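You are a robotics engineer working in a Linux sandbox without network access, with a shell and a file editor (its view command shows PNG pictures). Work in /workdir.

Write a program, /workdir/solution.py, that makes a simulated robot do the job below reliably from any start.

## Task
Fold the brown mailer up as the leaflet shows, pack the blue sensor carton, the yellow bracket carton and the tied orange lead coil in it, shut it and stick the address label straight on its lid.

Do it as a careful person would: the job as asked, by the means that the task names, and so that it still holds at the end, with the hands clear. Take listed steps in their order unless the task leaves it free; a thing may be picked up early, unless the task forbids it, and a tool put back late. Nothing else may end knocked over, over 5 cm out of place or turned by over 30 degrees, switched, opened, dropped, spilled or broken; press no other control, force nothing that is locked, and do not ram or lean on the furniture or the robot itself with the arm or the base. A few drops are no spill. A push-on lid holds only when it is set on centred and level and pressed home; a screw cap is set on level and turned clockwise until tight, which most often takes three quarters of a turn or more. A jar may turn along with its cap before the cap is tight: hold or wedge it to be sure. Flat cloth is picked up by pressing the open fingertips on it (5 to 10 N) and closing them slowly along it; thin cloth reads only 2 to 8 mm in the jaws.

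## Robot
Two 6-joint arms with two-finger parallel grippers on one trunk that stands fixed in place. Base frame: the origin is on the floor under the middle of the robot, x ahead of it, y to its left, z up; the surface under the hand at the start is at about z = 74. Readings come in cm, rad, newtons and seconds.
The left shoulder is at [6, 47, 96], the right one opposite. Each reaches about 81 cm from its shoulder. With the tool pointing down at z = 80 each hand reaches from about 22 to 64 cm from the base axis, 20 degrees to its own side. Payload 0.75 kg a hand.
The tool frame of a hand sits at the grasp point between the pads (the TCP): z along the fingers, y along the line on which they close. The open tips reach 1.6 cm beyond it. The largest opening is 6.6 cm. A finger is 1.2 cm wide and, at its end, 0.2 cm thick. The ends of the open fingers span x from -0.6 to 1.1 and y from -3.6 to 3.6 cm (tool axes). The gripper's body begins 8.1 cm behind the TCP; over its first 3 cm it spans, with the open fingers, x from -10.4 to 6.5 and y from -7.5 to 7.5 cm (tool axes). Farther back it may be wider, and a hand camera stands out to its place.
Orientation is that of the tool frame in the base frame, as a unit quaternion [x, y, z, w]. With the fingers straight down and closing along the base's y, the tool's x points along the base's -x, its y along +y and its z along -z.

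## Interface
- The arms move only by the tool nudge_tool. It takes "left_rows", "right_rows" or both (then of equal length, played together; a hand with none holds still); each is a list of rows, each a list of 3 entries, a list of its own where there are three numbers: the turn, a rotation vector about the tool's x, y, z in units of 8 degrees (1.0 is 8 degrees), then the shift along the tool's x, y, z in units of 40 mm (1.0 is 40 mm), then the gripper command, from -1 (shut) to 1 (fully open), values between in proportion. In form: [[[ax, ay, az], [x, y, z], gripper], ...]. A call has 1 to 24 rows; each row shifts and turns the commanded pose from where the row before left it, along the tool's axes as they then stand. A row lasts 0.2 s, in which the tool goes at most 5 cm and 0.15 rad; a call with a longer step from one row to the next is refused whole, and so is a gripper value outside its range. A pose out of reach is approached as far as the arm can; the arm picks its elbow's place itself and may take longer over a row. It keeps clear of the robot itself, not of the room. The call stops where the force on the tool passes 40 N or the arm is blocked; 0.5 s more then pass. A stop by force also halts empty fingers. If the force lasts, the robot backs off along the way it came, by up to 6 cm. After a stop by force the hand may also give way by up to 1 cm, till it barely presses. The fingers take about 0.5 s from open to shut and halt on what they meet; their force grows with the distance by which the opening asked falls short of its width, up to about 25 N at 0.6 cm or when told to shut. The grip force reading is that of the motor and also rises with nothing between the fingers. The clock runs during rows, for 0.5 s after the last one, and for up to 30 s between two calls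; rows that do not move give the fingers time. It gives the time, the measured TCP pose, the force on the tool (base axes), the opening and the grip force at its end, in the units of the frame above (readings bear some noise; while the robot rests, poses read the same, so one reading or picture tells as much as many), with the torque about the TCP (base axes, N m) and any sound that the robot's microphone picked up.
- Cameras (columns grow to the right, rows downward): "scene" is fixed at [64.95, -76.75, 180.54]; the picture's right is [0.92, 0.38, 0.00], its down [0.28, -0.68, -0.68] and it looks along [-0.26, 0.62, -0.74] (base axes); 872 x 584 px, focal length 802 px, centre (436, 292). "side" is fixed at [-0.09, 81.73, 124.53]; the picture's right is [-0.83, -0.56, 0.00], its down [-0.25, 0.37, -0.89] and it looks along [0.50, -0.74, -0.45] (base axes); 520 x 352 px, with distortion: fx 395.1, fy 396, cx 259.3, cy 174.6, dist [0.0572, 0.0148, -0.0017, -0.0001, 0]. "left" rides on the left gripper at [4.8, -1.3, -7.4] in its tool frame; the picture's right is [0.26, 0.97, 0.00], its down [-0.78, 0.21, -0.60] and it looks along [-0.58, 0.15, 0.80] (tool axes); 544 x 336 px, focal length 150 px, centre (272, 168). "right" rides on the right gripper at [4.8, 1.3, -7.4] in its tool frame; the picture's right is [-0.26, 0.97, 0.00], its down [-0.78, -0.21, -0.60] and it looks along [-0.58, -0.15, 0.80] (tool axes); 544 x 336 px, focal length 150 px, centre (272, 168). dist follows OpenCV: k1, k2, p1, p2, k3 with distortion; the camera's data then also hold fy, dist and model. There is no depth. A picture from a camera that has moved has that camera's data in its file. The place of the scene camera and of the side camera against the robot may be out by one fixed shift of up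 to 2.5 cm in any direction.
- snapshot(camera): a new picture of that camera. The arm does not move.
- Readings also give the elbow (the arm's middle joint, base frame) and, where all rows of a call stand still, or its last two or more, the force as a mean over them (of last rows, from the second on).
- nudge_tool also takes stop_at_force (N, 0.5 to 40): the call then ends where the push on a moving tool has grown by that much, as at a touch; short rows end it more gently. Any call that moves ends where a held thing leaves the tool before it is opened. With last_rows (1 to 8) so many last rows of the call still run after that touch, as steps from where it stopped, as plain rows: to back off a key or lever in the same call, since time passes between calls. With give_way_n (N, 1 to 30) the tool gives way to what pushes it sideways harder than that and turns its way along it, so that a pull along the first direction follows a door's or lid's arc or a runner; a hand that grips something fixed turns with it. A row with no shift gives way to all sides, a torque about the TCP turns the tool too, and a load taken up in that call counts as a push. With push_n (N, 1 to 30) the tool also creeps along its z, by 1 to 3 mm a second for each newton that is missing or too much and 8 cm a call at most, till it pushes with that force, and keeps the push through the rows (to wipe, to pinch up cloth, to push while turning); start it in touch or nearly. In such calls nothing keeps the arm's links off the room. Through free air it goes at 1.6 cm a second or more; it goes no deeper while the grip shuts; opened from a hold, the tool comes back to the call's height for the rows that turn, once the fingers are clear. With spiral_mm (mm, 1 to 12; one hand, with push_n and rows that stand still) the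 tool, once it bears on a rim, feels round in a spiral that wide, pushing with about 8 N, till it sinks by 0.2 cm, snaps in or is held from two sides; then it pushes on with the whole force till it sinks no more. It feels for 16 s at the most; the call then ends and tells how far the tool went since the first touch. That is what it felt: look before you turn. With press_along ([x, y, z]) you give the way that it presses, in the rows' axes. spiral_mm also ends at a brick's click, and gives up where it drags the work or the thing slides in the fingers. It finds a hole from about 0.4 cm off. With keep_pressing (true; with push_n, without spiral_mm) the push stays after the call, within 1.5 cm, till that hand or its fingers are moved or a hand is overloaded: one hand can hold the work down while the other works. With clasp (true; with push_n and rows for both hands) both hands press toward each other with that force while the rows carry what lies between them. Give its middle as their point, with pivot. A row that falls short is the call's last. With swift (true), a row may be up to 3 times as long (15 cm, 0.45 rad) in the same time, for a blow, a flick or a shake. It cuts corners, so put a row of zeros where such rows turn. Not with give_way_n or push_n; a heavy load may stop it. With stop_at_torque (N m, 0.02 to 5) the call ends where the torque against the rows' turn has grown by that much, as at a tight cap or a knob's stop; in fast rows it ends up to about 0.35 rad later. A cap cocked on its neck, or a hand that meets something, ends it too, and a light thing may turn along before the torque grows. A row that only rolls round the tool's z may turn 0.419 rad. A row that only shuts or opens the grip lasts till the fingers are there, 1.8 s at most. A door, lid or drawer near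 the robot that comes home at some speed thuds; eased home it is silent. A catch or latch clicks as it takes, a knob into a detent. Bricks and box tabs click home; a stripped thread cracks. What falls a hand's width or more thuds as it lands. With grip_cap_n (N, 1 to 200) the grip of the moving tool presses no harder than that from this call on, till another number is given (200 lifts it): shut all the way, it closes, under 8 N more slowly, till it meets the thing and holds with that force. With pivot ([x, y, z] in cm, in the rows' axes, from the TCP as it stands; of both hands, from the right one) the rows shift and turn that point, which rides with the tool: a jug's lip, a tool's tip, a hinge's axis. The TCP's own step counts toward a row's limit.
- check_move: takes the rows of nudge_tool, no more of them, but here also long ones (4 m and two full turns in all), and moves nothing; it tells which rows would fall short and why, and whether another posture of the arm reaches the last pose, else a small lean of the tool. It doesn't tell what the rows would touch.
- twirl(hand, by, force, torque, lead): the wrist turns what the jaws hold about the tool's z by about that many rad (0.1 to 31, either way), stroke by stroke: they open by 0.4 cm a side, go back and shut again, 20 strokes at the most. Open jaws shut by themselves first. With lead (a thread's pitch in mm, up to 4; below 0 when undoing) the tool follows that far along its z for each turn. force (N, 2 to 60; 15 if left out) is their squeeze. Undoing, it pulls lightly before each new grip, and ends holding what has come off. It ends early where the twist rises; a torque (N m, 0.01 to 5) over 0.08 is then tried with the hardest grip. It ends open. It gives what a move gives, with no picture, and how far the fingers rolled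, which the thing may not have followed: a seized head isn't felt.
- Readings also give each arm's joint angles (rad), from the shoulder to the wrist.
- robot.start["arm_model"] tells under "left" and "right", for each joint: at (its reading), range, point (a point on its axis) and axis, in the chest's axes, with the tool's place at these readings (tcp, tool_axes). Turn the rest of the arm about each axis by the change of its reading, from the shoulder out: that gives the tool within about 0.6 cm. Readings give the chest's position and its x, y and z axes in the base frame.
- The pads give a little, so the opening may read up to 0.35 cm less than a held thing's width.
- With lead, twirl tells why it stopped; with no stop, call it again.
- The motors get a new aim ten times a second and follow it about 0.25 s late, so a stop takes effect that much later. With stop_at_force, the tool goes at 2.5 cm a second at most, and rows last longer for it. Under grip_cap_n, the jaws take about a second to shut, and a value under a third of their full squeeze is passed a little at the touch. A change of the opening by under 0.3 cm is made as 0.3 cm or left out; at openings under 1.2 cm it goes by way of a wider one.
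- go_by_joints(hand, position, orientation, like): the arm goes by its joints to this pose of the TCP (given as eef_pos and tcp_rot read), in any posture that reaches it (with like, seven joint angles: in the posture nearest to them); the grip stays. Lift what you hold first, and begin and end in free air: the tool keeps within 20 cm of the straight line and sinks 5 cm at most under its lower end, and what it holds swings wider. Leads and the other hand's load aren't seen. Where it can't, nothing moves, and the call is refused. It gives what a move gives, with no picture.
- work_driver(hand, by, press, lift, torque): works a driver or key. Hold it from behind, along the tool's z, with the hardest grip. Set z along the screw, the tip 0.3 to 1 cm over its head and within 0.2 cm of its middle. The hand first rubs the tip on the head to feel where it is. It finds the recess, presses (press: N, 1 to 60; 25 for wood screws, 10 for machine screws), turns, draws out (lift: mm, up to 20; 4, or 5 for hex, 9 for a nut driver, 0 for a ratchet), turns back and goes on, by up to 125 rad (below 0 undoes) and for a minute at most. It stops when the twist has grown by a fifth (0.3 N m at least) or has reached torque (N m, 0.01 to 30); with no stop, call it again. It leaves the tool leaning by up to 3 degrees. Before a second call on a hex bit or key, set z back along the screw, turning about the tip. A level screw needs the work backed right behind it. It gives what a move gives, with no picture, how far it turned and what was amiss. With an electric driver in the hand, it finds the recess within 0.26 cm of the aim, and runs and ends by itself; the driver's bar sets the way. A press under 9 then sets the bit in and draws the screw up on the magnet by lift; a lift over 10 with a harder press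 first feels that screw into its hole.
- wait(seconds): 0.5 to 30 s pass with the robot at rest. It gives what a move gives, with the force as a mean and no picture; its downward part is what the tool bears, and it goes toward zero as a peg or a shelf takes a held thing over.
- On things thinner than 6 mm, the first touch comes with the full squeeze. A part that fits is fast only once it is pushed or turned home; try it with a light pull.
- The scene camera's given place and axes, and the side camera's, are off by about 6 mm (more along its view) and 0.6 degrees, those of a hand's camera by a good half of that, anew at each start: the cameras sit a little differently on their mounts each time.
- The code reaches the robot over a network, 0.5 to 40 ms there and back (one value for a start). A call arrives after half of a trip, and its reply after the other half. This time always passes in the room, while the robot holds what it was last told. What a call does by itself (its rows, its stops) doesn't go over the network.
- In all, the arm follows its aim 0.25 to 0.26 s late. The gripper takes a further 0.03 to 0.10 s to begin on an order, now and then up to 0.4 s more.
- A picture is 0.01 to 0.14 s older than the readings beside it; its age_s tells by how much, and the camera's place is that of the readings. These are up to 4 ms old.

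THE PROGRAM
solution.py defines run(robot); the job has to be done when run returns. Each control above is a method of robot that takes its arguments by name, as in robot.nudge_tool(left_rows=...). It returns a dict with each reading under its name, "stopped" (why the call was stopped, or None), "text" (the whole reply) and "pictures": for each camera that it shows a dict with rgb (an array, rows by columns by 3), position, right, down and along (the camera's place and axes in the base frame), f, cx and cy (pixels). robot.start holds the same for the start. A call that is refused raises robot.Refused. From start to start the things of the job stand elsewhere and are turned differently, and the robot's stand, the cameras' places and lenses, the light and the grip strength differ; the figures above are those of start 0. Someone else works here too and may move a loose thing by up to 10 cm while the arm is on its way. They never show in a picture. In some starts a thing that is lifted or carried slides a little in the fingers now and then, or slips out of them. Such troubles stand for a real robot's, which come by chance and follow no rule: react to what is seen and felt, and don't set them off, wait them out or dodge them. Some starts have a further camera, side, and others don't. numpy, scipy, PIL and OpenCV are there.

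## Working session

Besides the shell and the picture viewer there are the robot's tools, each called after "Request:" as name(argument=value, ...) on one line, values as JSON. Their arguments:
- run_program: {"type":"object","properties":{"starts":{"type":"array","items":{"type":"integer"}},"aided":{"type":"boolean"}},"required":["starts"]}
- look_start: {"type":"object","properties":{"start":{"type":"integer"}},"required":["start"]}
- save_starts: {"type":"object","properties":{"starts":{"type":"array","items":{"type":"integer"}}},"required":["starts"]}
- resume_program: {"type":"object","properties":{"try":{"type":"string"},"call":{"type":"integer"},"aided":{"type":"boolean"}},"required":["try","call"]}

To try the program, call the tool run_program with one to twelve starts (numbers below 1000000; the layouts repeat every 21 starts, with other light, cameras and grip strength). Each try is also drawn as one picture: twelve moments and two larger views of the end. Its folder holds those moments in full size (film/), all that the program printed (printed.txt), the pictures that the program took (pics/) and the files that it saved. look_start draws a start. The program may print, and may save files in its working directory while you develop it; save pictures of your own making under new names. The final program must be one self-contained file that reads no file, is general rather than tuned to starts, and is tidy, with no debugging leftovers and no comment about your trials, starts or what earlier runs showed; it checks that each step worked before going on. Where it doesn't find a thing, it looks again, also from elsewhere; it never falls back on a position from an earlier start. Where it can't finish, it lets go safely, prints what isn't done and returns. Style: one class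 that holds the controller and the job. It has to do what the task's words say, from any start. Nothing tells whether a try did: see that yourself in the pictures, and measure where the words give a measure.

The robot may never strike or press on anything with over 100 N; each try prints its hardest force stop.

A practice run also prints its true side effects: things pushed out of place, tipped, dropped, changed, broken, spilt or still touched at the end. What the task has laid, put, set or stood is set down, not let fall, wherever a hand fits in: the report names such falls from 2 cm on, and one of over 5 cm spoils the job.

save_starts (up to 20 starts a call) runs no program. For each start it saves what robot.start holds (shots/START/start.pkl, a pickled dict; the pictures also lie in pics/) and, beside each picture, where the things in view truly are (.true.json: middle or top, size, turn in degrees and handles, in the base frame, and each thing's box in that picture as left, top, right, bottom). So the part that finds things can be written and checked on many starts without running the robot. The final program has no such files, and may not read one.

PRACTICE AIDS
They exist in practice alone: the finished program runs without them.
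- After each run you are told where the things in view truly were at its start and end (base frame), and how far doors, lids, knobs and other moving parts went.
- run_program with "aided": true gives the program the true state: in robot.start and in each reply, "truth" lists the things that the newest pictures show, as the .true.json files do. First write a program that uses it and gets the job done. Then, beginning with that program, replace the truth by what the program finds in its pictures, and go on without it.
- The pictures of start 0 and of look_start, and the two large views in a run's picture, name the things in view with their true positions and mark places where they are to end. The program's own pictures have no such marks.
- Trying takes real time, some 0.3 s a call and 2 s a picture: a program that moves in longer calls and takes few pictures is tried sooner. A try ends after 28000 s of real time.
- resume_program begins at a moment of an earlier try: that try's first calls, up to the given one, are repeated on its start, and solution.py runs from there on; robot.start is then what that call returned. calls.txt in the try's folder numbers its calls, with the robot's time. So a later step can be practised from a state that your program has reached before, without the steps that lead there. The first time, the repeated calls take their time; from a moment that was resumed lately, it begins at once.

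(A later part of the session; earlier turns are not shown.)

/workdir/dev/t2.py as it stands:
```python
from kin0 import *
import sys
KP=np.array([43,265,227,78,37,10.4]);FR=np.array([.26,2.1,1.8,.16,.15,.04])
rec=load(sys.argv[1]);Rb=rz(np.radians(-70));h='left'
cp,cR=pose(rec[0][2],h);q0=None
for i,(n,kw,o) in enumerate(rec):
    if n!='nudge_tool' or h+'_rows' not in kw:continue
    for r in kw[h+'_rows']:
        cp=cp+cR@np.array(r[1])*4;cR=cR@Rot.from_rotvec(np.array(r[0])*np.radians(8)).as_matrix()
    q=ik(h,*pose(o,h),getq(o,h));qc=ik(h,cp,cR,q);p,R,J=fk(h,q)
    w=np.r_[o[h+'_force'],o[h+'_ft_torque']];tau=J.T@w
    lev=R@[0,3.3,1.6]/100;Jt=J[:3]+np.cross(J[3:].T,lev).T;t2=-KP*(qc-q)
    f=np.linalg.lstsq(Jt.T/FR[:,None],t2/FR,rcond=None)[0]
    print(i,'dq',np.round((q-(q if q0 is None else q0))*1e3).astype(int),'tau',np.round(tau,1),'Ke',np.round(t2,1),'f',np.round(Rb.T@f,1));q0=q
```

```bash
cd /workdir/src; cat p3.py x2.py x7.py
```

```text
    # ------------------------------------------------------------------ basic skills

    def calibrate(self):
        """Look at the flat blank from several postures, to learn where the hands truly are."""
        for u, v, distance, side, lean in ((13, 6, 20, 90, 5), (14, 8, 20, 0, 10), (6, 8, 16, -90, 25), (2, 0, 20, -90, 45)):
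            self.move({hand: self.gaze([hand * u, v, 0], distance, inward(hand, lean, side)) for hand in NAME})
            for hand in NAME:
                view = self.snap(hand)
                self.sight_fingertips(view)
                self.absorb(view)

    def land(self, hand, p, finger=0):
        """Lower a fingertip from just above p until something bears it."""
        for depth in (.4, .8, 1.2, 1.6):
            self.go(hand, np.subtract(p, depth * UP), finger=finger, step=.4, free=False)
            if self.tip(hand, finger)[2] > p[2] - depth + .2:
                break
        self.rep('land', hand, finger=finger)  #D
        self.settle(hand)

    def hold(self, hand, u, v, frame, gap, force=22.):
        """Pin the card to the bench with the fingertips."""
        self.move({hand: [dict(p=[u, v, max(self.tip(hand)[2], 7)], R=frame, gap=gap), dict(p=[u, v, 2.5]),
                          dict(p=[u, v, 1], step=.8)]})
        self.land(hand, [u, v, CARD])
        self.go(hand, F=-force * UP, rows=2)

    def rise(self, *hands, height=9.):
        """Ease off, and draw the tools back along themselves to that height."""
        ways = {}
        for hand in hands:
            self.settle(hand)
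            tip, along = self.tip(hand), self.pose(hand)[1][:, 2]
            ways[hand] = [dict(F=[0, 0, 0], rows=2), dict(p=tip + along * min((height - tip[2]) / min(along[2], -.5), 0))]
        self.move(ways)

    def glide(self, hand, spot, frame, gap):
        """Bring the outer fingertip inward just over the bench until the card's edge at that spot stops it."""
        out, spot = hand * U, np.array([*spot, 0.])
        way = dict(finger=-hand, gap=gap, R=frame)
        self.move({hand: [dict(way, p=spot + 2.4 * out + 4 * UP), dict(way, p=spot + 2.4 * out + .7 * UP, step=1.2)]})
        self.land(hand, spot + 2.4 * out, -hand)
        spot[2], correction = self.tip(hand, -hand)[2], np.zeros(3)
        for ahead, height in ((1.9, .35), (1.3, .25), (.7, .17), (-.5, .1), (-1.1, .1), (-1.7, .1)):
            goal = spot + ahead * out + height * UP
            self.go(hand, goal + correction, finger=-hand, step=.5, free=False)
            correction += (goal - self.tip(hand, -hand)) * [0, 1, .8]
            self.rep('glide', hand, finger=-hand)  #D
            if ahead < 0 and (self.tip(hand, -hand) - spot) @ out < .3:
                break
        self.settle(hand)
        caught = self.tip(hand, -hand)[2] < spot[2] + .35
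        self.move({hand: [dict(F=-2 * out - 6 * UP, rows=2), dict(F=-8 * out - 3 * UP, rows=2)]}, free=False)
        self.rep('seated', hand, finger=-hand)  #D
        return caught

    def poke(self, hand, length, top, force=7.):
        """Raise a flat flap by its free edge: push toward its crease and carry the edge up by friction."""
        out, hold = hand * U, self.force[-hand] * UP
        hinge = self.tip(hand, -hand) - length * out
        for _ in range(4):
            self.settle(hand)
            arm = self.tip(hand, -hand) - hinge
            now, radius = np.arctan2(arm[2], arm @ out), np.hypot(arm[2], arm @ out)
            self.log('   lever %.0f r %.1f' % (np.degrees(now), radius), self.tip(hand, -hand), self.felt(hand).round())  #D
            if now > top - .2 or radius < length - .9:
                break
            ways = [dict(F=-force * out - 2 * UP, rows=2)] if now < .05 else []
            for angle in np.linspace(now, min(now + .5, top), 6)[1:]:
                ray, round_ = np.cos(angle) * out + np.sin(angle) * UP, np.cos(angle) * UP - np.sin(angle) * out
                ways.append(dict(p=hinge + radius * ray, finger=-hand, F=1.5 * round_ - force * ray))
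            self.move({hand: ways, -hand: [dict(F=hold + .6 * force * out, rows=2), dict(rows=len(ways) - 1)]}, free=False)
        self.settle(hand)
        self.move({hand: [dict(F=[0, 0, 0], rows=2), dict(p=hinge + (length + 1.3) * out + 2.5 * UP, finger=-hand, step=1.5)],
                   -hand: [dict(F=hold, rows=2), dict(rows=2)]}, free=False)
        return hinge

    def from_base(self, way):
        """A way point given in the base frame, with z above the bench, in the mailer's frame."""
        axes = self.mailer_frame()[1]
        return {key: self.local(np.add(value, BENCH_Z * UP)) if key == 'p' else axes.T @ value if key in 'RF' else value
                for key, value in way.items()}

    def drag(self, x, y, spots):
        """One stroke: slide and turn the blank toward its working place under a fingertip of each hand."""
        origin, axes = self.mailer_frame()
        swing = np.clip(wrap(-np.pi / 2 - self.state[PLACE[2]]), -1.1, 1.1)
        pivot, goal = self.world(4 * V), np.array([x + 4, y, BENCH_Z])
        arms = self.world(spots) - pivot
        paths = np.array([pivot + arms] + [goal + arms @ spin(UP, a).T for a in np.linspace(0, swing, 5)]) - BENCH_Z * UP
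        nearest = max(self.bench_edge + 3, 25)
        cost = 5 * np.maximum(nearest - paths[..., 0].min(0), 0) + np.maximum(paths[..., 0].max(0) - 45, 0)
        chosen = {hand: ((-hand * paths[..., 1]).min(0) - cost - .1 * np.abs(paths[-1, :, 0] - x)).argmax() for hand in NAME}
        frames = {hand: axes.T @ tool(180, 6, hand * 105) for hand in NAME}
        self.move({hand: dict(p=spots[chosen[hand]] + 8 * UP, R=frames[hand], gap=0) for hand in NAME})
        for hand in NAME:
            self.hold(hand, *spots[chosen[hand]][:2], frames[hand], 0, 7)
        ways = {}
        for hand in NAME:
            path = paths[:, chosen[hand]] + self.tip(hand)[2] * UP
            ways[hand] = [self.from_base(dict(p=a + (b - a) * t, F=-7 * UP + 2.5 * unit(b - a + 1e-6) - hand * V))
                          for a, b, parts in zip(path, path[1:], [1 + int(np.linalg.norm(goal - pivot) / 1.5)] + [1 + int(3 * abs(swing))] * 4)
                          for t in np.arange(1, parts + 1) / parts if np.linalg.norm(b - a) > .1 or b is not path[-1]]
        self.move(ways, step=4, free=False)
        self.rep('dragged', LEFT, RIGHT)  #D
        self.rise(*NAME)
        self.state[PLACE] = [*(goal - spin(UP, swing) @ axes @ (4 * V))[:2], self.state[PLACE[2]] + swing]
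        self.expect(shift=.7 + .08 * np.linalg.norm(goal - pivot) + abs(swing), yaw=2 + 5 * abs(swing))

    def inspect(self, hand, target, lean=40., distance=13.):
        self.move({hand: self.gaze(target, distance, inward(hand, lean))})
        return self.look(hand)

    # ------------------------------------------------------------------ walls and ears

    def pinch_ear(self, end):
        """Stand the left ear of the front (-1) or back (+1) wall up and pinch it. The ear's angle, or None."""
        if not self.glide(LEFT, (-14, end * 7.9), inward(LEFT, 20), 3.5):
            return None
        root = self.poke(LEFT, 5, .92)[0]
        lean, pitch = (12, -35) if end > 0 else (2, 45)
        under = [dict(p=[root - out, end * 7.9, z], R=inward(LEFT, tilt, pitch=t * pitch), finger=1)
                 for out, z, tilt, t in ((6, .55, 42, 0), (4.4, .55, 42, 0), (3.2, 1.1, 42, 0), (2, 2, 25, 0),
                                         (1, 2.6, lean + 4, .2), (.2 + 2.8 * np.tan(np.radians(lean)), 2.8, lean, 1))]
        self.move({LEFT: under + [dict(gap=0, finger=1, rows=4), dict(rows=2)]}, step=1, free=False)
        self.rep('pinch', LEFT)  #D
        self.peek('pinched')  #D
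        self.settle(LEFT)
        return 90 - lean if self.opening(LEFT) > .08 else None

    def crank_wall(self, end, ear, x):
        """Fold a wall over onto the floor by its pinched ear, so that it springs back upright; halfway, slide to x."""
        hinge, root = np.array([0, end * 5.65, CARD / 2]), np.array([-9, 0, CARD / 2])
        tip, frame = self.tip(LEFT), self.pose(LEFT)[1]
        slide = self.local([x, *self.world(0 * UP)[1:]])

        def bent(angle, slid=1.):
            own = turn(V, np.interp(angle, *EAR_PATH[end]) - ear)
            wall = turn(U, end * angle)
            return dict(p=hinge + wall @ (root + own @ (tip - root) - hinge) + .2 * UP + slid * slide, R=wall @ own @ frame)

        self.rise(RIGHT, height=5)
        self.hold(RIGHT, 18.5, -1, inward(RIGHT, 15, 90), 0, 9)
        self.move({LEFT: [bent(a, 0) for a in range(5, 61, 5)]}, free=False)
        if np.linalg.norm(slide) > .5:
            self.move({LEFT: bent(60), RIGHT: dict(p=self.tip(RIGHT) + slide, F=2.5 * unit(slide) - 8 * UP)}, step=1.2, free=False)
            self.go(RIGHT, F=-10 * UP)
        arc = [bent(a) for a in range(65, 166, 5)]
        self.move({LEFT: arc + [dict(rows=2)]}, free=False)
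        self.rep('cranked', LEFT)  #D
        self.peek('cranked')  #D
        self.last = self.robot.wait(seconds=25)
        self.peek('dwelt')  #D
        self.move({LEFT: arc[-2:6:-1] + [dict(gap=2.5, rows=3), dict(p=arc[7]['p'] - 8 * arc[7]['R'][:, 2])]}, free=False)
        self.state[PLACE[0]] = x

    def fold_ear(self, hand, end):
        """Push an ear in round its upright crease, far enough that it springs back to nearly square."""
        wall = turn(U, end * self.angle('back' if end > 0 else 'front'))

        def beside(radius, angle, height):
            a = np.radians(angle)
            return end * 5.65 * V + wall @ [hand * (9 + radius * np.cos(a)), end * height, radius * np.sin(a)] + CARD / 2 * UP

        frame = inward(hand, 52, -105, 168 if end > 0 else 180)
        self.move({hand: [dict(p=[hand * 16.5, end * 11.5, 7.5], R=frame, gap=0), dict(p=beside(6.8, -55, 2.4), step=2)]})
        arc = [beside(*way) for way in ((4.3, -45, 1.9), (3.7, -15, 1.8), (3.7, 15, 2.2), (3.8, 40, 2.7), (3.9, 65, 3.1), (4, 90, 3),
                                        (4.1, 112, 2.6), (4.2, 132, 2.2), (4.3, 146, 1.9))]
        self.move({hand: [dict(p=p, rows=4 if i < 5 else 2) for i, p in enumerate(arc)]}, free=False)
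        self.last = self.robot.wait(seconds=4)
        self.rep('ear', hand)  #D
        self.peek('ear')  #D
        self.move({hand: [dict(p=beside(4, 115, 1.8)), dict(p=beside(4, 60, 1.8)), dict(p=[hand * 17, end * 3, 5])]}, step=2, free=False)

    def roll_wall(self, hand):
        """Lift a side flap, roll its inner wall over the ears and squeeze the double wall until its tabs are home."""
        if not self.glide(hand, (hand * 21.25, -.3), inward(hand, 20), 3.5):
            return False
        anchor = self.tip(-hand)
        self.poke(hand, 5.44, 1.3)
        self.peek('poked')  #D
        self.ck('lifted')  #D
        return True

    def roll2(self, hand):
        ways = [dict(p=[hand * u, -.3, z], R=inward(hand, lean, pitch=pitch), gap=gap, finger=hand) for u, z, lean, gap, pitch in ROLL_PATH]
        for i, w in enumerate(ways):  #D
            self.move({hand: w}, step=1, free=2 < i < 8)  #D
            self.rep('roll', hand, finger=hand)  #D
            if i in (1, 3) or i > 6:  #D
                self.peek('roll', NAME[hand] if i > 12 else 'scene')  #D
            assert self.opening(hand) < w['gap'] + 1.2 and self.tip(hand, hand)[2] < w['p'][2] + 1.5  #D
            assert i != 7 or self.true_state()[1].get(('outer', hand), 90) > 60  #D
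        return True
def overview(b,*hands):
    b.move({h:b.gaze([h*9,-4,2],15,inward(h,40)) for h in hands});return b.look(*hands)
def floor_hold(b):
    R=inward(RIGHT,0,90,pitch=10*(b.state[PLACE[0]]>37));b.go(RIGHT,[9,-2,12],R,gap=OPEN);b.hold(RIGHT,5.6,-1.5,R,OPEN)
def flap_hold(b,hand):
    b.go(hand,[hand*19,-2,12],inward(hand,12,180),gap=OPEN);b.hold(hand,hand*18.5,0,inward(hand,12,180),OPEN,22)
def need(b,n,a):
    assert b.angle(n)>a,n
def walls(b):
    for end,n in((1,'back'),(-1,'front')):
        if end<0 or isinstance(b,globals().get('Dry',int)):
            floor_hold(b);b.expect(shift=.2,yaw=1);b.inspect(LEFT,[-10,5*end,0])
            e=b.pinch_ear(end);assert e;b.ck(n+'pinch')
        else: e=78
        b.crank_wall(end,e,41)
        b.expect({n:85,(n+' ear',LEFT):-25,(n+' ear',RIGHT):-12},10,shift=.7,yaw=3);b.expect({'lid':0},3);b.rise(RIGHT,height=13);overview(b,LEFT,RIGHT);b.ck(n);b.peek();need(b,n,78)
def ears(b):
    for h in (LEFT,RIGHT):
        flap_hold(b,-h)
        for end,n in((1,'back ear'),(-1,'front ear')):
            b.fold_ear(h,end);b.peek('after');assert b.true_state()[1].get((n,h),70)>60;b.expect({(n,h):73},shift=.3,yaw=1);b.expect({'back':b.angle('back'),'front':b.angle('front')},6)
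        b.rise(-h)
    overview(b,LEFT,RIGHT);b.ck('ears');b.peek();need(b,'back',65)
def sides(b,h):
    R=inward(-h,20,90,pitch=8);b.go(-h,[-h*7,-2,12],R,gap=0);b.hold(-h,-h*3.8,-.7,R,0)
    b.expect(shift=.2,yaw=1);b.inspect(h,[h*14,-2,0]);b.ck('held')
def side2(b,h):
    assert b.roll_wall(h)
    b.roll2(h);b.ck('pinched')
def experiment(b):
    b.roll2(LEFT)
def way(hand,u,z,lean,gap,pitch): return dict(p=[hand*u,-.3,z],R=inward(hand,lean,pitch=pitch),gap=gap,finger=hand)
def st(b,hand,*ws,cam='scene',free=False):
    b.move({hand:[way(hand,*w) for w in ws]},step=1,free=free)
    b.robot.snapshot(camera=cam);m,a=b.true_state()
    b.log(b.robot.n,ws[-1][:2],'tip',b.tip(hand,hand).round(1),'Fz %.0f gap %.1f %.0f'%(b.felt(hand)[2],b.opening(hand),b.last[NAME[hand]+'_finger_force']),m['centre'][:2],m['tilt'],'ORI',[round(a.get((k,hand),-99)) for k in('outer','ridge','inner')],'ears',[round(a.get((k,hand),-99)) for k in('front ear','back ear')],'walls',[round(a.get(k,-99)) for k in('front','back')])
def walls(b,tag):
    b.robot.snapshot(camera='left');a=b.true_state()[1];b.robot.snapshot(camera='scene');m,a2=b.true_state();a.update(a2)
    b.log(tag,b.robot.n,'t=%.0f'%b.last['time'],b.tip(LEFT).round(1),m['centre'][:2],m['yaw'],[a.get(k) for k in('front','back','lid')])
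def experiment(b):
    h=LEFT
    R=inward(h,52,-105,180)
    b.move({h:[dict(p=[-16,-9,8],R=R,gap=0),dict(p=[-7,-8.5,4])]},step=2);walls(b,'before')
    b.go(h,[-7,-5.9,4],free=False,step=.7);walls(b,'pushed')
    b.go(h,[-7,-8.5,4],free=False,step=.7);walls(b,'released')
    b.go(h,[-7,-5.7,4],free=False,step=.7);b.last=b.robot.wait(seconds=15);walls(b,'held')
    b.go(h,[-7,-8.5,4],free=False,step=.7);walls(b,'released')
    R=inward(h,55,-105,200)
    b.move({h:[dict(p=[-17,-9,6]),dict(p=[-18,9.5,6],R=R),dict(p=[-13,9,4]),dict(p=[-8,8.7,3.5])]},step=2);walls(b,'behind')
    b.go(h,[-8,5.9,3.5],free=False,step=.7);walls(b,'pushed')
    b.go(h,[-8,8.5,3.5],free=False,step=.7);walls(b,'released')
    b.go(h,[-8,5.7,3.5],free=False,step=.7);b.last=b.robot.wait(seconds=15);walls(b,'held')
    b.go(h,[-8,8.5,3.5],free=False,step=.7);walls(b,'released')
    b.move({h:[dict(p=[-17,9.5,5]),dict(p=[-20,0,8],R=inward(h,40))]},step=2);walls(b,'away');b.ck('nudged')
```

```bash
cd /workdir/src; cat p2.py; cat dev.py mk.py t2.py dry.py; cat ../L
```

```text
    # ------------------------------------------------------------------ seeing the mailer

    @staticmethod
    def stated_camera(picture):
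        a, _, b = np.linalg.svd(np.array([picture['right'], picture['down'], picture['along']], float).T)
        return np.array(picture['position'], float), a @ b

    def snap(self, hand):
        """A hand camera's picture, with its joint readings and its warmth (red over blue) against the bench's."""
        view = dict(self.robot.snapshot(camera=NAME[hand])['pictures'][NAME[hand]])
        return self.prepare(hand, view)

    def prepare(self, hand, view):
        place, axes = self.stated_camera(view)
        frame = axes @ self.mount[hand][1].T
        view['hand'], view['q'] = hand, inverse(hand, place - frame @ self.mount[hand][0], frame)
        red, green, blue = np.log(cv2.GaussianBlur(view['rgb'].astype('f4'), (0, 0), .8) + 12).transpose(2, 0, 1)
        warm, view['green'], view['light'] = red - blue, green - (red + blue) / 2, green
        if hand not in self.cast:
            bench = (warm < -.03) & (warm > -.45) & (green > 4.5)
            self.cast[hand] = np.median(warm[bench]) + .2, np.median(green[bench])
        view['warm'], view['light'] = warm - self.cast[hand][0], green - self.cast[hand][1]
        return view

    def camera(self, view, state):
        """The calibrated place and axes of a view's camera, and the twist that each of its states gives it."""
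        hand = view['hand']
        error, wobble = state[HAND_STATE[hand]], state[WOBBLE]
        point, frame, axes, points = forward(hand, view['q'] + error[:6])
        place = point + error[6:9] + frame @ (self.mount[hand][0] + error[9:12]) + wobble[:3]
        sight = spin(wobble[3:]) @ frame @ spin(error[12:]) @ self.mount[hand][1]
        none, base = np.zeros((3, 3)), np.eye(3)
        twists = np.block([[axes, np.cross(points + error[6:9], axes)], [none, base], [none, frame.T],
                           [frame.T, np.cross(place, frame.T)], [none, base], [base, np.cross(place, base)]])
        return place, sight, twists

    def project(self, view, points, state=None):
        """Pixels and depths of points given in the base frame."""
        place, sight, _ = self.camera(view, self.state if state is None else state)
        seen = (points - place) @ sight
        return seen[..., :2] / np.maximum(seen[..., 2:], .5) * view['f'] + [view['cx'] - .5, view['cy'] - .5], seen[..., 2]

    def on_plane(self, view, pixels, height=0.):
        """Where the rays of pixels meet a level plane at that height over the bench (base frame)."""
        place, sight, _ = self.camera(view, self.state)
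        flat = (np.asarray(pixels, float) - [view['cx'] - .5, view['cy'] - .5]) / view['f']
        rays = np.concatenate([flat, np.ones_like(flat[..., :1])], -1) @ sight.T
        return place + rays * (BENCH_Z + height - place[2]) / np.minimum(rays[..., 2:], -1e-3)

    def panels(self, state):
        """For each panel the turn and shift that take its flat outline to the base frame."""
        origin, axes = self.mailer_frame(state)
        placed = {'floor': (axes, origin + UP * CARD / 2)}
        for name, index in CREASE.items():
            parent, crease, axis, _ = PANELS[name]
            frame, shift = placed[parent]
            own = frame @ spin(axis, state[index])
            placed[name] = own, shift + (frame - own)[:, :2] @ crease
        return placed

    def angle(self, name):
        return np.degrees(self.state[CREASE[name]])

    def on_panel(self, name, u, v, off=0.):
        """A point of a panel, given in the flat blank, as it stands now (mailer's frame)."""
        frame, shift = self.panels(self.state)[name]
        return self.local(frame @ [u, v, off] + shift)

    def expect(self, angles=(), spread=15., shift=0., yaw=0.):
        """Tell the estimator which creases have been worked, and how far the mailer may have slid."""
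        for name, angle in dict(angles).items():
            self.state[CREASE[name]] = np.radians(angle)
            self.cover[CREASE[name]] = self.cover[:, CREASE[name]] = 0
            self.cover[CREASE[name], CREASE[name]] = np.radians(spread) ** 2
        self.cover[PLACE, PLACE] += np.square([shift, shift, np.radians(yaw)])

    def silhouette(self, view, state, scale=1):
        place, sight, _ = self.camera(view, state)
        mask = np.zeros(np.array(view['warm'].shape) // scale, 'u1')
        for name, (frame, shift) in self.panels(state).items():
            seen = (np.array(PANELS[name][3]) @ frame[:, :2].T + shift - place) @ sight
            if seen[:, 2].max() > 2:
                pixels = seen[:, :2] / np.maximum(seen[:, 2:], 1) * view['f'] + [view['cx'], view['cy']]
                cv2.fillPoly(mask, [np.round((pixels / scale - .5) * 8).astype('i4')], 1, shift=3)
        return mask

    def card_votes(self, view):
        """Per pixel: +1 for card, -1 for what cannot hide card, 0 for the robot and the room's floor."""
        warm, light = view['warm'], view['light']
        card = (warm > .17) & (warm < .95) & (np.abs(view['green'] - .05) < .13)
        other = ((warm < -.1) & (light > -.8)) | (light > .2)
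        rows, columns = np.indices(warm.shape)
        bench = self.on_plane(view, np.dstack([columns, rows]))[..., 0] > self.bench_edge + 1
        return np.where(card, 1. * bench, -1. * other).astype('f4')

    def align(self, view, state):
        """Coarse search: vary the uncertain states until the silhouette covers the most card."""
        votes = cv2.resize(self.card_votes(view), None, fx=.5, fy=.5, interpolation=cv2.INTER_AREA)
        spread = np.sqrt(np.diag(self.cover))
        slack = np.sqrt(np.diag(self.cover)[HAND_STATE[view['hand']][3]])
        spread[PLACE] = np.hypot(spread[PLACE], np.array([70, 70, 1.5]) * slack * (slack > .025))
        loose = [i for i in PLACE if spread[i] > (.02 if i == PLACE[2] else .3)] + [i for i in CREASE.values() if spread[i] > .08]

        def merit(trial):
            return (votes[self.silhouette(view, trial, 2) > 0].sum()
                    - 2 * np.square((trial - self.state)[loose] / spread[loose]).sum())

        best = merit(state)
        for reach in (1., .5, .25, .25, .12):
            for index in loose:
                for trial in state + np.outer(np.array([-3, -2, -1, 1, 2, 3]) * reach * spread[index], np.arange(len(state)) == index):
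                    gain = merit(trial)
                    if gain > best:
                        best, state = gain, trial
        return state

    def rim(self, state):
        """Points along all panels' edges, their outward normals, their panels' normals, and the creases that move them."""
        points, normals, faces, moved = [], [], [], []
        for name, (frame, shift) in self.panels(state).items():
            chain, outline = np.zeros(len(state), bool), np.array(PANELS[name][3], float)
            while name in CREASE:
                chain[CREASE[name]], name = True, PANELS[name][0]
            for a, b in zip(outline, np.roll(outline, -1, 0)):
                length = np.linalg.norm(b - a)
                if length > 1.2:
                    along = np.arange(.3, length - .29, .4)[:, None] / length
                    points.append((a + (b - a) * along) @ frame[:, :2].T + shift)
                    normals += [frame @ [b[1] - a[1], a[0] - b[0], 0] / length] * len(along)
                    faces += [frame[:, 2]] * len(along)
                    moved += [chain] * len(along)
        return np.vstack(points), np.array(normals), np.array(faces), np.array(moved)

    def edges(self, view, state, reach):
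        """Match the model's silhouette to the picture's: the misses (px) and their gradients over the state."""
        place, sight, twists = self.camera(view, state)
        points, normals, faces, moved = self.rim(state)
        to_eye = place - points
        facing = np.sign((to_eye * faces).sum(1)) * np.where((to_eye * normals).sum(1) > 0, 0, 1)
        points = points + faces * facing[:, None] * CARD / 2
        pixels, depth = self.project(view, points, state)
        along = self.project(view, points + .05 * np.cross(faces, normals), state)[0] - pixels
        out = along[:, ::-1] * [1, -1] / (np.linalg.norm(along, axis=1)[:, None] + 1e-9)
        out *= np.sign((out * (self.project(view, points + .05 * normals, state)[0] - pixels)).sum(1))[:, None]
        mask = self.silhouette(view, state)

        def read(image, offsets, order=1):
            at = pixels[:, None] + out[:, None] * offsets[..., None]
            return map_coordinates(image, [at[..., 1], at[..., 0]], order=order, cval=np.nan if order else 1)

        offsets = np.arange(-reach - 1, reach + 1.01, .25)
        profile = read(view['warm'], offsets)
        drop = np.nan_to_num(profile[:, :-8] - profile[:, 8:])
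        miss = offsets[4:-4][drop.argmax(1)]
        beyond = miss[:, None] + 2.5
        warm, light = read(view['warm'], beyond)[:, 0], read(view['light'], beyond)[:, 0]
        wanted = (depth > 3) & ~read(mask, np.array([2.5, 4.5]), 0).any(1)
        found = (wanted & (drop.max(1) > .12) & (read(view['warm'], beyond - 5)[:, 0] > .12)
                 & (((warm < -.06) & (light > -.9)) | ((light > .1) & (warm < .2))))
        seen = (points - place) @ sight
        pull = np.c_[out, -(out * seen[:, :2]).sum(1) / np.maximum(depth, 1)] @ sight.T * (view['f'] / np.maximum(depth, 1))[:, None]
        wrench = np.c_[np.cross(points, pull), pull]
        gradient = np.zeros((len(points), len(state)))
        gradient[:, np.r_[HAND_STATE[view['hand']], WOBBLE]] = -wrench @ twists.T
        gradient[:, PLACE] = np.c_[pull[:, :2], np.cross(points - self.mailer_frame(state)[0], pull)[:, 2]]
        placed = self.panels(state)
        for name, index in CREASE.items():
            frame, shift = placed[name]
            axis, point = frame @ PANELS[name][2], frame[:, :2] @ PANELS[name][1] + shift
            gradient[:, index] = wrench @ np.r_[axis, np.cross(point, axis)] * moved[:, index]
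        self.dbg = pixels[wanted], (pixels + out * miss[:, None])[found]  #D
        return miss[found], gradient[found]

    def absorb(self, view):
        """Update the estimate from one view (an iterated Kalman step). False, and no change, if it does not fit."""
        self.state[WOBBLE], self.cover[WOBBLE], self.cover[:, WOBBLE] = 0, 0, 0
        self.cover[WOBBLE, WOBBLE] = np.square(WOBBLE_SPREAD)
        prior, state = np.linalg.inv(self.cover), self.align(view, self.state.copy())
        for reach in (12, 8, 6, 4, 3, 2, 2):
            miss, gradient = self.edges(view, state, reach)
            if len(miss) < 25:
                self.seen(view, state, miss, False)  #D
                return False
            change = np.zeros(len(state))
            for _ in range(5):
                weight = 1 / (1 + np.square((miss - gradient @ change) / max(.6, reach / 4)))
                information = prior + gradient.T * weight @ gradient
                change = np.linalg.solve(information, gradient.T * weight @ miss + prior @ (self.state - state))
            state = state + change
        votes = self.card_votes(view)[self.silhouette(view, state) > 0]
        fits = np.median(np.abs(miss)) < .7 and (votes < 0).sum() < .08 * (votes > 0).sum()
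        self.seen(view, state, miss, fits)  #D
        if fits:
            self.state, self.cover = state, np.linalg.inv(information)
        return fits

    def sight_fingertips(self, view):
        """Pin the camera's mount by the corners of the open fingers, where they stand out clearly."""
        hand = view['hand']
        place, sight, twists = self.camera(view, self.state)
        error = self.state[HAND_STATE[hand]]
        point, frame = forward(hand, view['q'] + error[:6])[:2]
        shifts = np.mgrid[-13:13.1:.5, -13:13.1:.5].reshape(2, -1).T
        for side, borders in FINGER_BORDERS.items():
            corner = point + error[6:9] + frame @ (FINGER_CORNER * [1, -hand * side, 1])
            contrast = []
            for along, out in np.array(borders) * [-hand, 1]:
                line = (self.project(view, corner)[0] + shifts)[:, None] + np.linspace(.1, 1, 10)[:, None] * along
                bright, dark = (map_coordinates(view['light'], (line + k * out).T[::-1], order=1) for k in (1, -1))
                contrast.append(np.maximum(bright - dark, 0).mean(0))
            best = np.prod(contrast, 0).argmax()
            if min(c[best] for c in contrast) > .3:
                seen = (corner - place) @ sight
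                pull = np.c_[np.eye(2), -seen[:2] / seen[2]] @ sight.T * view['f'] / seen[2]
                gradient = np.zeros((2, len(self.state)))
                gradient[:, HAND_STATE[hand][9:]] = -np.c_[np.cross(corner, pull), pull] @ twists[9:15].T
                self.tips.append((hand, side, self.project(view, corner)[0] + shifts[best], corner))  #D
                gain = self.cover @ gradient.T @ np.linalg.inv(gradient @ self.cover @ gradient.T + np.eye(2) * .5)
                self.state, self.cover = self.state + gain @ shifts[best], self.cover - gain @ gradient @ self.cover
                place, sight, twists = self.camera(view, self.state)
                error = self.state[HAND_STATE[hand]]
                point, frame = forward(hand, view['q'] + error[:6])[:2]

    def look(self, *hands):
        return sum([self.absorb(self.snap(hand)) for hand in hands])

    @staticmethod
    def gaze(target, distance, frame):
        """A way point from which the hand's camera has the target in the clear part of its picture."""
        return dict(p=np.asarray(target, float) - frame @ [3.5, 0, distance], R=frame, gap=OPEN, F=[0, 0, 0])

    # dev harness
    def log(self,*a):
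        with open('log.txt','a') as f: f.write(' '.join(str(x) for x in a)+'\n')
    def heard(self):
        s=[v for k,v in self.last.items() if 'sound' in k or 'hear' in k]
        if s: self.log('   SOUND',self.robot.n,s)
    def short(self,n): return n if isinstance(n,str) else n[0].replace('front ','f').replace('back ','b')+'LR'[n[1]>0]
    def true_state(self):
        th={t['name']:t for t in self.robot.truth};m=th.get('brown mailer');ang={}
        for n in CREASE:
            k=n if isinstance(n,str) else NAME[n[1]]+' '+n[0]
            k=k.replace('outer','outer wall').replace('inner','inner wall').replace('ridge','wall top').replace('wing','lid wing').replace('tuck','tuck flap')
            if k in('front','back'):k+=' wall'
            if 'brown mailer '+k in th: ang[n]=th['brown mailer '+k]['now']
        return m,ang
    def tell(self,tag=''):
        m,ang=self.true_state()
        if m: self.log(f' #{self.robot.n} pic{self.robot.pics} {tag} TRUE',m['centre'][:2],m['yaw'],'tilt %s'%m['tilt'] if m['tilt'] else '',' '.join(f'{self.short(n)}={a:.0f}' for n,a in ang.items() if abs(a)>1.5))
    def peek(self,tag='',cam='scene'):
        self.robot.snapshot(camera=cam);self.tell(tag)
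    def seen(self,view,state,miss,fits):
        m,ang=self.true_state();im=cv2.resize(np.ascontiguousarray(view['rgb'][...,::-1]),None,fx=2,fy=2,interpolation=cv2.INTER_CUBIC)
        for P,c in zip(self.dbg,((0,0,255),(0,255,0))):
            for p in P: cv2.circle(im,tuple(int(x) for x in np.clip(p*2+1,-99,2000)),1,c,-1)
        os.makedirs('fit',exist_ok=True);cv2.imwrite('fit/%03d.jpg'%self.robot.pics,im)
        e=state[PLACE]*[1,1,180/np.pi]
        self.log(f' look pic{self.robot.pics} {NAME[view["hand"]][0]}','ok' if fits else 'BAD',len(miss),'%.2f'%(np.median(np.abs(miss)) if len(miss) else 9),e.round(1),('err %s'%(e-[*m['centre'][:2],m['yaw']]).round(1)) if m else '',
            ' '.join(f'{self.short(n)}={np.degrees(state[i]):.0f}'+(f'({ang[n]:.0f})' if n in ang else '') for n,i in CREASE.items() if abs(state[i])>.06 or abs(ang.get(n,0))>3))
    def rep(self,tag,*hands,finger=0):
        for h in hands:
            self.log(f'  {self.robot.n} t={self.last["time"]:.0f} {tag} {NAME[h][0]} tip',self.tip(h,finger).round(1),'err',(self.pose(h)[0]-self.pose(h,self.aim[h])[0]).round(1),'F',self.felt(h).round(0),'gap',self.opening(h),self.last[NAME[h]+'_finger_force'])
    def cheat(self):
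        m,ang=self.true_state();self.state[PLACE]=[*m['centre'][:2],np.radians(m['yaw'])]
    def ck(self,name):
        d={k:v for k,v in self.__dict__.items() if k not in('robot','last','dbg')}
        pickle.dump((self.robot.n,self.robot.pics,d),open(f'ck_{name}.pkl','wb'));self.log('== ck',name,self.robot.n,'t=%.0f'%self.last['time'])

import os,pickle,base64,zlib,traceback
np.set_printoptions(precision=2,suppress=True,linewidth=200)
class Rec:
    def __init__(s,r):
        s._r=r;s.start=r.start;s.Refused=r.Refused;s._f=open('rec.pkl','wb');s.n=0;s.pics=0;s.truth=r.start.get('truth',[])
    def __getattr__(s,n):
        def f(**kw):
            out=getattr(s._r,n)(**kw);s.n+=1
            if out.get('pictures'): s.pics+=1;s.truth=out.get('truth',[])
            pickle.dump((s.n,n,kw,{k:v for k,v in out.items() if k!='pictures'}),s._f);s._f.flush();return out
        return f
def run(robot):
    r=Rec(robot)
    if RESUME:
        b=MailerJob.__new__(MailerJob);r.n,r.pics,d=pickle.loads(zlib.decompress(base64.b64decode(RESUME)));b.__dict__.update(d);b.robot=r
        b.last=robot.start if 'left_eef_pos' in robot.start else r.wait(seconds=.5)
    else: b=MailerJob(r)
    try: experiment(b)
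    except Exception: b.log('EXC',*[l.strip() for l in traceback.format_exc().split('\n') if 'File' in l or 'Error' in l or 'Refused' in l][1:])
    b.log('end t=%.0f calls %d'%(b.last['time'],r.n))
# mk.py exp.py [run_prefix ckname]
import sys,glob,base64,zlib,pickle
src=''.join(open(f).read() for f in sorted(glob.glob('/workdir/src/p[0-9].py')))+open('/workdir/src/dev.py').read()
res=''
if len(sys.argv)>2:
    f=glob.glob(f'/workdir/runs/{sys.argv[2]}*/ck_{sys.argv[3]}.pkl')[0];raw=open(f,'rb').read();res=base64.b64encode(zlib.compress(raw)).decode();print(f,'call',pickle.loads(raw)[0])
open('/workdir/solution.py','w').write(src+f'RESUME={res!r}\n'+open(sys.argv[1]).read())
compile(open('/workdir/solution.py').read(),'s','exec')
exec(open('/workdir/src/dry.py').read())
import sys
b=dry(41,6);b.bench_edge=20
if len(sys.argv)>1:
    d=pickle.loads(zlib.decompress(base64.b64decode(RESUME)))[2];b.__dict__.update(d)
try: experiment(b)
except RuntimeError as e: print(traceback.format_exc()[-500:])
exec(open('/workdir/src/off.py').read())
import sys
from scipy.spatial import cKDTree
def box(x,y,s): 
    g=[np.linspace(a,b,int((b-a)/.8)+2) for a,b in(x,y,s)];P=np.array(np.meshgrid(*g)).reshape(3,-1).T;P[:,2]=1.6-P[:,2];return P
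def hull(h,g):
    H=dict(rail=box((-2.2,3),(-7.5,7.5),(8.8,11.3)),cam=box((3,6.3),(h*1.3-2,h*1.3+2),(8.5,12.5)),d405=np.vstack([box((-11.5,-6.5),(-2.3,2.3),(11.2,15.5)),box((-6.5,-2),(-1.5,1.5),(11.2,14))]),wrist=box((-3,3),(-3,3),(11.3,24)))
    H['finger']=np.vstack([box((-.3-.33*t,.85+.26*t),(g/2+.087*t,g/2+.2+.49*t),(s,s+.01))*[1,k,1] for k in(-1,1) for s in np.arange(0,8.8,.7) for t in[min(s,6.7)]])
    return H
class Dry(MailerJob):
    skip=()
    def log(s,*a):
        if a[0]=='unreachable': print(a[0],a[1],a[2].get('p'),a[3],np.degrees(a[4]).round())
    def peek(s,*a): pass
    def ck(s,n): pass
    def true_state(s): return dict(centre=[0,0],yaw=0,tilt=0),{}
    def look(s,*h): return len(h)
    def joints(s,h): return s.aim[h] if h in s.aim else MailerJob.joints(s,h)
    def opening(s,h): return max(s.gap.get(h,6.6),.18)
    def land(s,h,p,finger=0): s.go(h,p,finger=finger)
    def cloud(s,h,q,g):
        p,R=s.pose(h,q);return {k:s.world(p+v@R.T) for k,v in hull(h,g).items()}
    def move(s,ways,step=3.,free=True,**o):
        T={h:s.trace(h,w if isinstance(w,list) else [w],step) for h,w in ways.items()};N=max(map(len,T.values()));worst={}
        pts={}
        for n,(F,sh) in s.panels(s.state).items():
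            O=np.array(PANELS[n][3],'f4');G=np.mgrid[O[:,0].min():O[:,0].max()+.01:.4,O[:,1].min():O[:,1].max()+.01:.4].reshape(2,-1).T
            G=G[[cv2.pointPolygonTest(O,(float(a),float(b)),False)>=0 for a,b in G]] if n not in CACHE else CACHE[n];CACHE[n]=G;pts[n]=cKDTree(G@F[:,:2].T+sh)
        def w(k,d): worst[k]=min(worst.get(k,9),d)
        for i in range(N):
            C={h:s.cloud(h,*(T[h][((i+1)*len(T[h])-1)//N][:2] if h in T else (s.aim[h],s.gap[h]))) for h in NAME}
            for h in T:
                q=T[h][((i+1)*len(T[h])-1)//N][0];mg=np.minimum(q-JOINT_LOW,JOINT_HIGH-q);w((NAME[h][0],'limit%d'%(mg.argmin()+1)),mg.min()*5);other=cKDTree(np.vstack(list(C[-h].values())))
                for k,P in C[h].items():
                    w((NAME[h][0],k,'hand'),other.query(P,distance_upper_bound=3)[0].min()-.5)
                    w((NAME[h][0],k,'plate'),np.maximum(P[:,0]-17.3,P[:,2]-83.3).min())
                    w((NAME[h][0],k,'block'),np.maximum(P[:,1]+25,P[:,2]-81.8).min())
                    if k!='finger': w((NAME[h][0],k,'table'),P[:,2].min()-74.3)
                    for n,t in pts.items():
                        if k!='finger' or (free and n not in('floor',) and t.data[:,2].max()>75): w((NAME[h][0],k,s.short(n)),t.query(P,distance_upper_bound=3)[0].min()-.4)
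        for h,t in T.items(): s.aim[h],s.gap[h],s.force[h]=t[-1]
        bad={' '.join(k):round(float(d),1) for k,d in worst.items() if d<.6}
        f=sys._getframe(1);names=[]
        while f and len(names)<3 and f.f_code.co_name!='<module>': names.append(f'{f.f_code.co_name}:{f.f_lineno}');f=f.f_back
        if bad and not names[0].startswith(('go','land','rise')): print('<'.join(names),bad)
        return True
CACHE={}
def dry(x,y,**ang):
    b=Dry(Fake(pickle.load(open('/workdir/shots/20/start.pkl','rb'))));b.state[PLACE]=[x,y,-np.pi/2]
    for h in NAME: b.aim[h]=b.solve(h,np.array([h*20,0,16.]),inward(h,35))
    return b
#!/bin/bash
d=$(ls -d /workdir/runs/* | tail -1); echo $d; cat $d/log.txt | cut -c1-${1:-170}
```

Request:
resume_program(try="039_start20", call=156, aided=true)

```text
start 20: the program ran to its end; ended at 363 s after 35 calls; force stops 0; side effects: pk box is still touched; picture: runs/047_start20/film.png
truly, at the start (base frame, cm): brown mailer middle [31.3, 0.2, 74.1], turned -87.0 degrees; blue sensor carton middle [35.0, 38.4, 74.9], turned -115.0 degrees; brown mailer inside top [31.7, 0.3, 74.3], turned -87.0 degrees; yellow bracket carton middle [44.7, 23.5, 74.9], turned 130.0 degrees; tied orange lead coil middle [64.7, 34.0, 74.8], turned -112.0 degrees; address label middle [27.2, -33.1, 81.5], turned -118.0 degrees; brown mailer back wall middle [39.8, 0.7, 74.1], turned to -0.0 degrees (shut 90.0, open 0.0); brown mailer right back ear middle [40.3, -10.8, 74.1], turned to 0.0 degrees (shut 90.0, open 0.0); brown mailer right outer wall middle [32.0, -12.0, 74.1], turned to -0.0 degrees (shut 90.0, open 0.0); brown mailer right wall top middle [32.2, -15.2, 74.1], turned to 0.0 degrees (shut 90.0, open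 0.0); brown mailer front wall middle [22.8, -0.2, 74.1], turned to 0.0 degrees (shut 90.0, open 0.0); brown mailer right front ear middle [23.5, -11.7, 74.1], turned to -0.0 degrees (shut 90.0, open 0.0); brown mailer lid middle [48.2, 1.2, 74.1], turned to -0.0 degrees (shut 90.0, open 0.0); brown mailer right inner wall middle [32.3, -18.4, 74.1], turned to 0.0 degrees (shut 90.0, open 0.0); brown mailer right lid wing middle [48.9, -9.1, 74.1], turned to 0.0 degrees (shut 90.0, open 0.0); brown mailer left back ear middle [39.0, 12.2, 74.1], turned to 0.0 degrees (shut 90.0, open 0.0)
truly, at the end (base frame, cm): brown mailer middle [41.0, 6.7, 74.1], turned -91.0 degrees; blue sensor carton middle [35.0, 38.4, 74.9], turned -115.0 degrees; brown mailer inside top [41.4, 6.7, 74.3], turned -91.0 degrees; yellow bracket carton middle [51.6, 23.0, 74.9], turned 124.0 degrees; tied orange lead coil middle [64.7, 34.0, 74.8], turned -112.0 degrees; address label middle [27.2, -33.1, 81.5], turned -118.0 degrees; brown mailer right front ear middle [37.7, -2.5, 76.9], turned to 85.4 degrees (shut 90.0, open 0.0); brown mailer right back ear middle [44.3, -2.5, 77.1], turned to 87.5 degrees (shut 90.0, open 0.0); brown mailer front wall middle [35.4, 6.8, 77.0], turned to 90.3 degrees (shut 90.0, open 0.0); brown mailer right outer wall middle [40.8, -5.6, 74.1], turned to 0.0 degrees (shut 90.0, open 0.0); brown mailer back wall middle [47.0, 6.6, 77.1], turned to 84.7 degrees (shut 90.0, open 0.0); brown mailer left inner wall middle [41.4, 25.3, 74.2], turned to 0.2 degrees (shut 90.0, open 0.0); brown mailer left wall top middle [41.3, 22.2, 74.2], turned to -0.2 degrees (shut 90.0, open 0.0); brown mailer right wall top middle [40.8, -8.8, 74.2], turned to 1.0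 degrees (shut 90.0, open 0.0); brown mailer left lid wing middle [47.9, 16.9, 85.5], turned to 1.4 degrees (shut 90.0, open 0.0); brown mailer lid middle [47.7, 6.6, 85.4], turned to 0.0 degrees (shut 90.0, open 0.0)
truly, parts that move: brown mailer back wall turns from 90 (shut) to 0 (open) degrees: -0 at the start, -0 to 92.4 on the way, 84.7 at the end; brown mailer right back ear turns from 90 (shut) to 0 (open) degrees: 0 at the start, 0 to 87.6 on the way, 87.5 at the end; brown mailer right outer wall turns from 90 (shut) to 0 (open) degrees: -0 at the start, -0 to -0 on the way, 0 at the end; brown mailer right wall top turns from 90 (shut) to 0 (open) degrees: 0 at the start, 0 to 1.1 on the way, 1 at the end; brown mailer front wall turns from 90 (shut) to 0 (open) degrees: 0 at the start, 0 to 92.4 on the way, 90.3 at the end; brown mailer right front ear turns from 90 (shut) to 0 (open) degrees: -0 at the start, -0 to 85.4 on the way, 85.4 at the end; brown mailer lid turns from 90 (shut) to 0 (open) degrees: -0 at the start, -0 to -0 on the way, 0 at the end; brown mailer right inner wall turns from 90 (shut) to 0 (open) degrees: 0 at the start, 0 to 1.1 on the way, 1.1 at the end
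```

```bash
cd /workdir; ./L; cat runs/047*/calls.txt | tail -5
```

```text
/workdir/runs/047_start20
before 159 t=312 [-7.  -8.6  3.9] [41.1, 6.7] -92.0 [82.4, 74.8, None]
pushed 162 t=314 [-7.1 -6.7  3.8] [41.2, 6.7] -92.0 [92.4, 74.8, None]
released 165 t=315 [-7.1 -8.3  4. ] [41.2, 6.7] -92.0 [90.3, 74.8, None]
held 169 t=332 [-7.  -6.3  3.8] [41.4, 6.6] -93.0 [92.4, 74.8, None]
released 172 t=334 [-7.2 -8.4  4. ] [41.4, 6.6] -93.0 [90.3, 74.8, None]
behind 175 t=339 [-7.7  8.4  3. ] [41.4, 6.6] -93.0 [90.3, 75.8, None]
pushed 178 t=340 [-8.   6.5  3.5] [41.2, 6.6] -92.0 [90.3, 92.4, None]
released 181 t=341 [-8.1  8.4  3.1] [41.2, 6.6] -92.0 [90.3, 84.7, None]
held 185 t=358 [-8.   6.2  3.7] [41.0, 6.7] -91.0 [90.3, 92.4, None]
released 188 t=360 [-7.9  8.3  3.1] [41.0, 6.7] -91.0 [90.3, 84.7, None]
away 191 t=363 [-19.7   0.1   8.1] [41.0, 6.7] -91.0 [90.3, 84.7, 0.0]
== ck nudged 191 t=363
end t=363 calls 191
187 359.8 s snapshot
188 359.8 s snapshot
189 362.6 s nudge_tool
190 362.6 s snapshot
191 362.6 s snapshot
```

```bash
cd /workdir; for r in 044 045 046; do echo == $r; cat runs/${r}*/log.txt | cut -c1-190; done
```

```text
== 044
171 (8.3, 7.4) tip [-8.5  0.2  7.6] Fz 5 gap 3.3 2 [41.1, 6.6] 0 ORI [79, 9, 54] ears [87, 86] walls [82, 75]
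173 (6.6, 5.4) tip [-6.7  0.3  5.9] Fz 2 gap 3.1 1 [41.1, 6.6] 0 ORI [90, 13, 97] ears [91, 91] walls [82, 75]
175 (6.2, 3.6) tip [-6.   0.1  4. ] Fz 7 gap 3.1 1 [41.1, 6.6] 0 ORI [90, 12, 124] ears [90, 90] walls [82, 75]
177 (7.6, 2.4) tip [-6.4  0.1  3.6] Fz 16 gap 2.5 32 [41.1, 6.6] 0 ORI [90, 23, 121] ears [90, 90] walls [82, 75]
180 (7.4, 7.3) tip [-7.8 -0.   6.8] Fz 2 gap 3.3 0 [41.1, 6.6] 0 ORI [84, 14, 73] ears [88, 88] walls [82, 76]
182 (6.6, 5.4) tip [-6.8 -0.   5.6] Fz -0 gap 3.0 0 [41.1, 6.6] 0 ORI [88, 20, 99] ears [89, 89] walls [82, 76]
184 (6.2, 3.6) tip [-6.2 -0.2  3.5] Fz 4 gap 3.0 1 [41.1, 6.6] 0 ORI [90, 24, 120] ears [90, 89] walls [82, 77]
186 (7.6, 2.4) tip [-6.7 -0.1  3.2] Fz 14 gap 2.2 18 [41.1, 6.6] 0 ORI [90, 30, 123] ears [90, 90] walls [82, 77]
189 (7.4, 7.3) tip [-7.7 -0.1  6.9] Fz 3 gap 3.2 0 [41.1, 6.6] 0 ORI [85, 16, 71] ears [88, 88] walls [82, 79]
191 (6.6, 5.4) tip [-6.7 -0.2  5.5] Fz 0 gap 3.0 0 [41.1, 6.6] 0 ORI [87, 22, 99] ears [89, 89] walls [82, 79]
193 (6.2, 3.6) tip [-6.3 -0.2  3.6] Fz 3 gap 3.3 1 [41.1, 6.6] 0 ORI [89, 26, 119] ears [89, 89] walls [82, 80]
!!! stopped in row 2 (left hand): the held thing left the tool; the commanded pose is now the measured one []
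195 (7.6, 2.4) tip [-7.1 -0.2  2.9] Fz 1 gap 1.8 3 [41.1, 6.6] 0 ORI [90, 39, 123] ears [90, 90] walls [82, 80]
197 (8.5, 2.3) tip [-7.6 -0.1  2.7] Fz 11 gap 1.2 19 [41.1, 6.6] 0 ORI [90, 48, 124] ears [90, 90] walls [82, 80]
199 (8.9, 2.3) tip [-8.  -0.1  2.7] Fz 6 gap 0.9 30 [41.2, 6.6] 0 ORI [90, 55, 123] ears [90, 90] walls [82, 80]
end t=357 calls 199
== 045
171 (8, 7.5) tip [-8.1  0.1  7.6] Fz 6 gap 0.0 26 [41.1, 6.6] 0 ORI [84, 8, 49] ears [88, 88] walls [82, 75]
173 (6.9, 6.4) tip [-6.9  0.2  6.7] Fz 6 gap 0.0 26 [41.1, 6.6] 0 ORI [90, 15, 72] ears [90, 91] walls [82, 75]
177 (6.9, 6.4) tip [-6.9  0.1  6.2] Fz 9 gap 0.0 26 [41.1, 6.6] 0 ORI [90, 15, 90] ears [90, 90] walls [82, 75]
181 (6.9, 6.4) tip [-6.9  0.1  6.1] Fz 21 gap 0.0 26 [41.1, 6.6] 0 ORI [90, 16, 91] ears [89, 89] walls [82, 75]
185 (6.9, 6.4) tip [-6.8  0.1  5.8] Fz 32 gap 0.0 26 [41.1, 6.6] 0 ORI [87, 58, 62] ears [89, 88] walls [82, 75]
189 (13, 6.6) tip [-12.9  -0.1   6.5] Fz 2 gap 0.0 26 [41.1, 6.6] 0 ORI [49, 33, 52] ears [80, 85] walls [82, 76]
== ck pressed 189 t=350
191 (8.3, 7.4) tip [-8.5  0.1  7.2] Fz 2 gap 3.3 0 [41.2, 6.5] 0 ORI [76, 33, 52] ears [86, 85] walls [81, 76]
193 (6.6, 5.4) tip [-6.9 -0.   5.6] Fz -0 gap 3.0 1 [41.1, 6.5] 0 ORI [87, 49, 71] ears [89, 88] walls [81, 76]
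195 (6.2, 3.6) tip [-6.1 -0.1  3.7] Fz 5 gap 3.1 1 [41.1, 6.5] 0 ORI [88, 49, 94] ears [89, 89] walls [81, 76]
197 (7.6, 2.4) tip [-6.7 -0.1  3.4] Fz 16 gap 2.1 14 [41.1, 6.5] 0 ORI [89, 47, 108] ears [89, 89] walls [81, 77]
199 (8.5, 2.3) tip [-6.9 -0.1  3.4] Fz 16 gap 1.9 26 [41.1, 6.5] 0 ORI [89, 46, 112] ears [89, 89] walls [81, 77]
201 (8.9, 2.3) tip [-7.  -0.1  3.4] Fz 14 gap 1.9 25 [41.1, 6.5] 0 ORI [89, 46, 113] ears [89, 89] walls [81, 77]
end t=358 calls 201
== 046
start 150 t=297 [-18.8   0.5  13.7] [41.1, 6.6] -92.0 [None, None, None]
behind 153 t=300 [-8.1  8.6  3.3] [40.5, 5.3] -93.0 [None, 73.9, 0.0]
pushed 156 t=301 [-7.9  5.9  3.5] [40.5, 5.3] -93.0 [None, 73.8, 0.0]
released 159 t=302 [-8.   8.4  3. ] [40.5, 5.3] -93.0 [None, 73.6, 0.0]
held 163 t=319 [-7.8  5.7  3.5] [40.4, 5.2] -93.0 [None, 73.9, 0.0]
released 166 t=321 [-8.1  8.3  3.1] [40.4, 5.2] -93.0 [None, 73.4, 0.0]
before 169 t=325 [-7.  -8.3  3.9] [40.4, 5.2] -93.0 [82.4, None, None]
pushed 172 t=326 [-7.1 -5.9  3.8] [41.2, 5.0] -95.0 [82.5, None, None]
released 175 t=328 [-7.  -8.3  3.9] [41.2, 5.0] -95.0 [82.5, None, None]
later 178 t=338 [-7.  -8.4  3.9] [41.2, 5.0] -95.0 [82.5, None, None]
== ck nudged 178 t=338
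end t=338 calls 178
```

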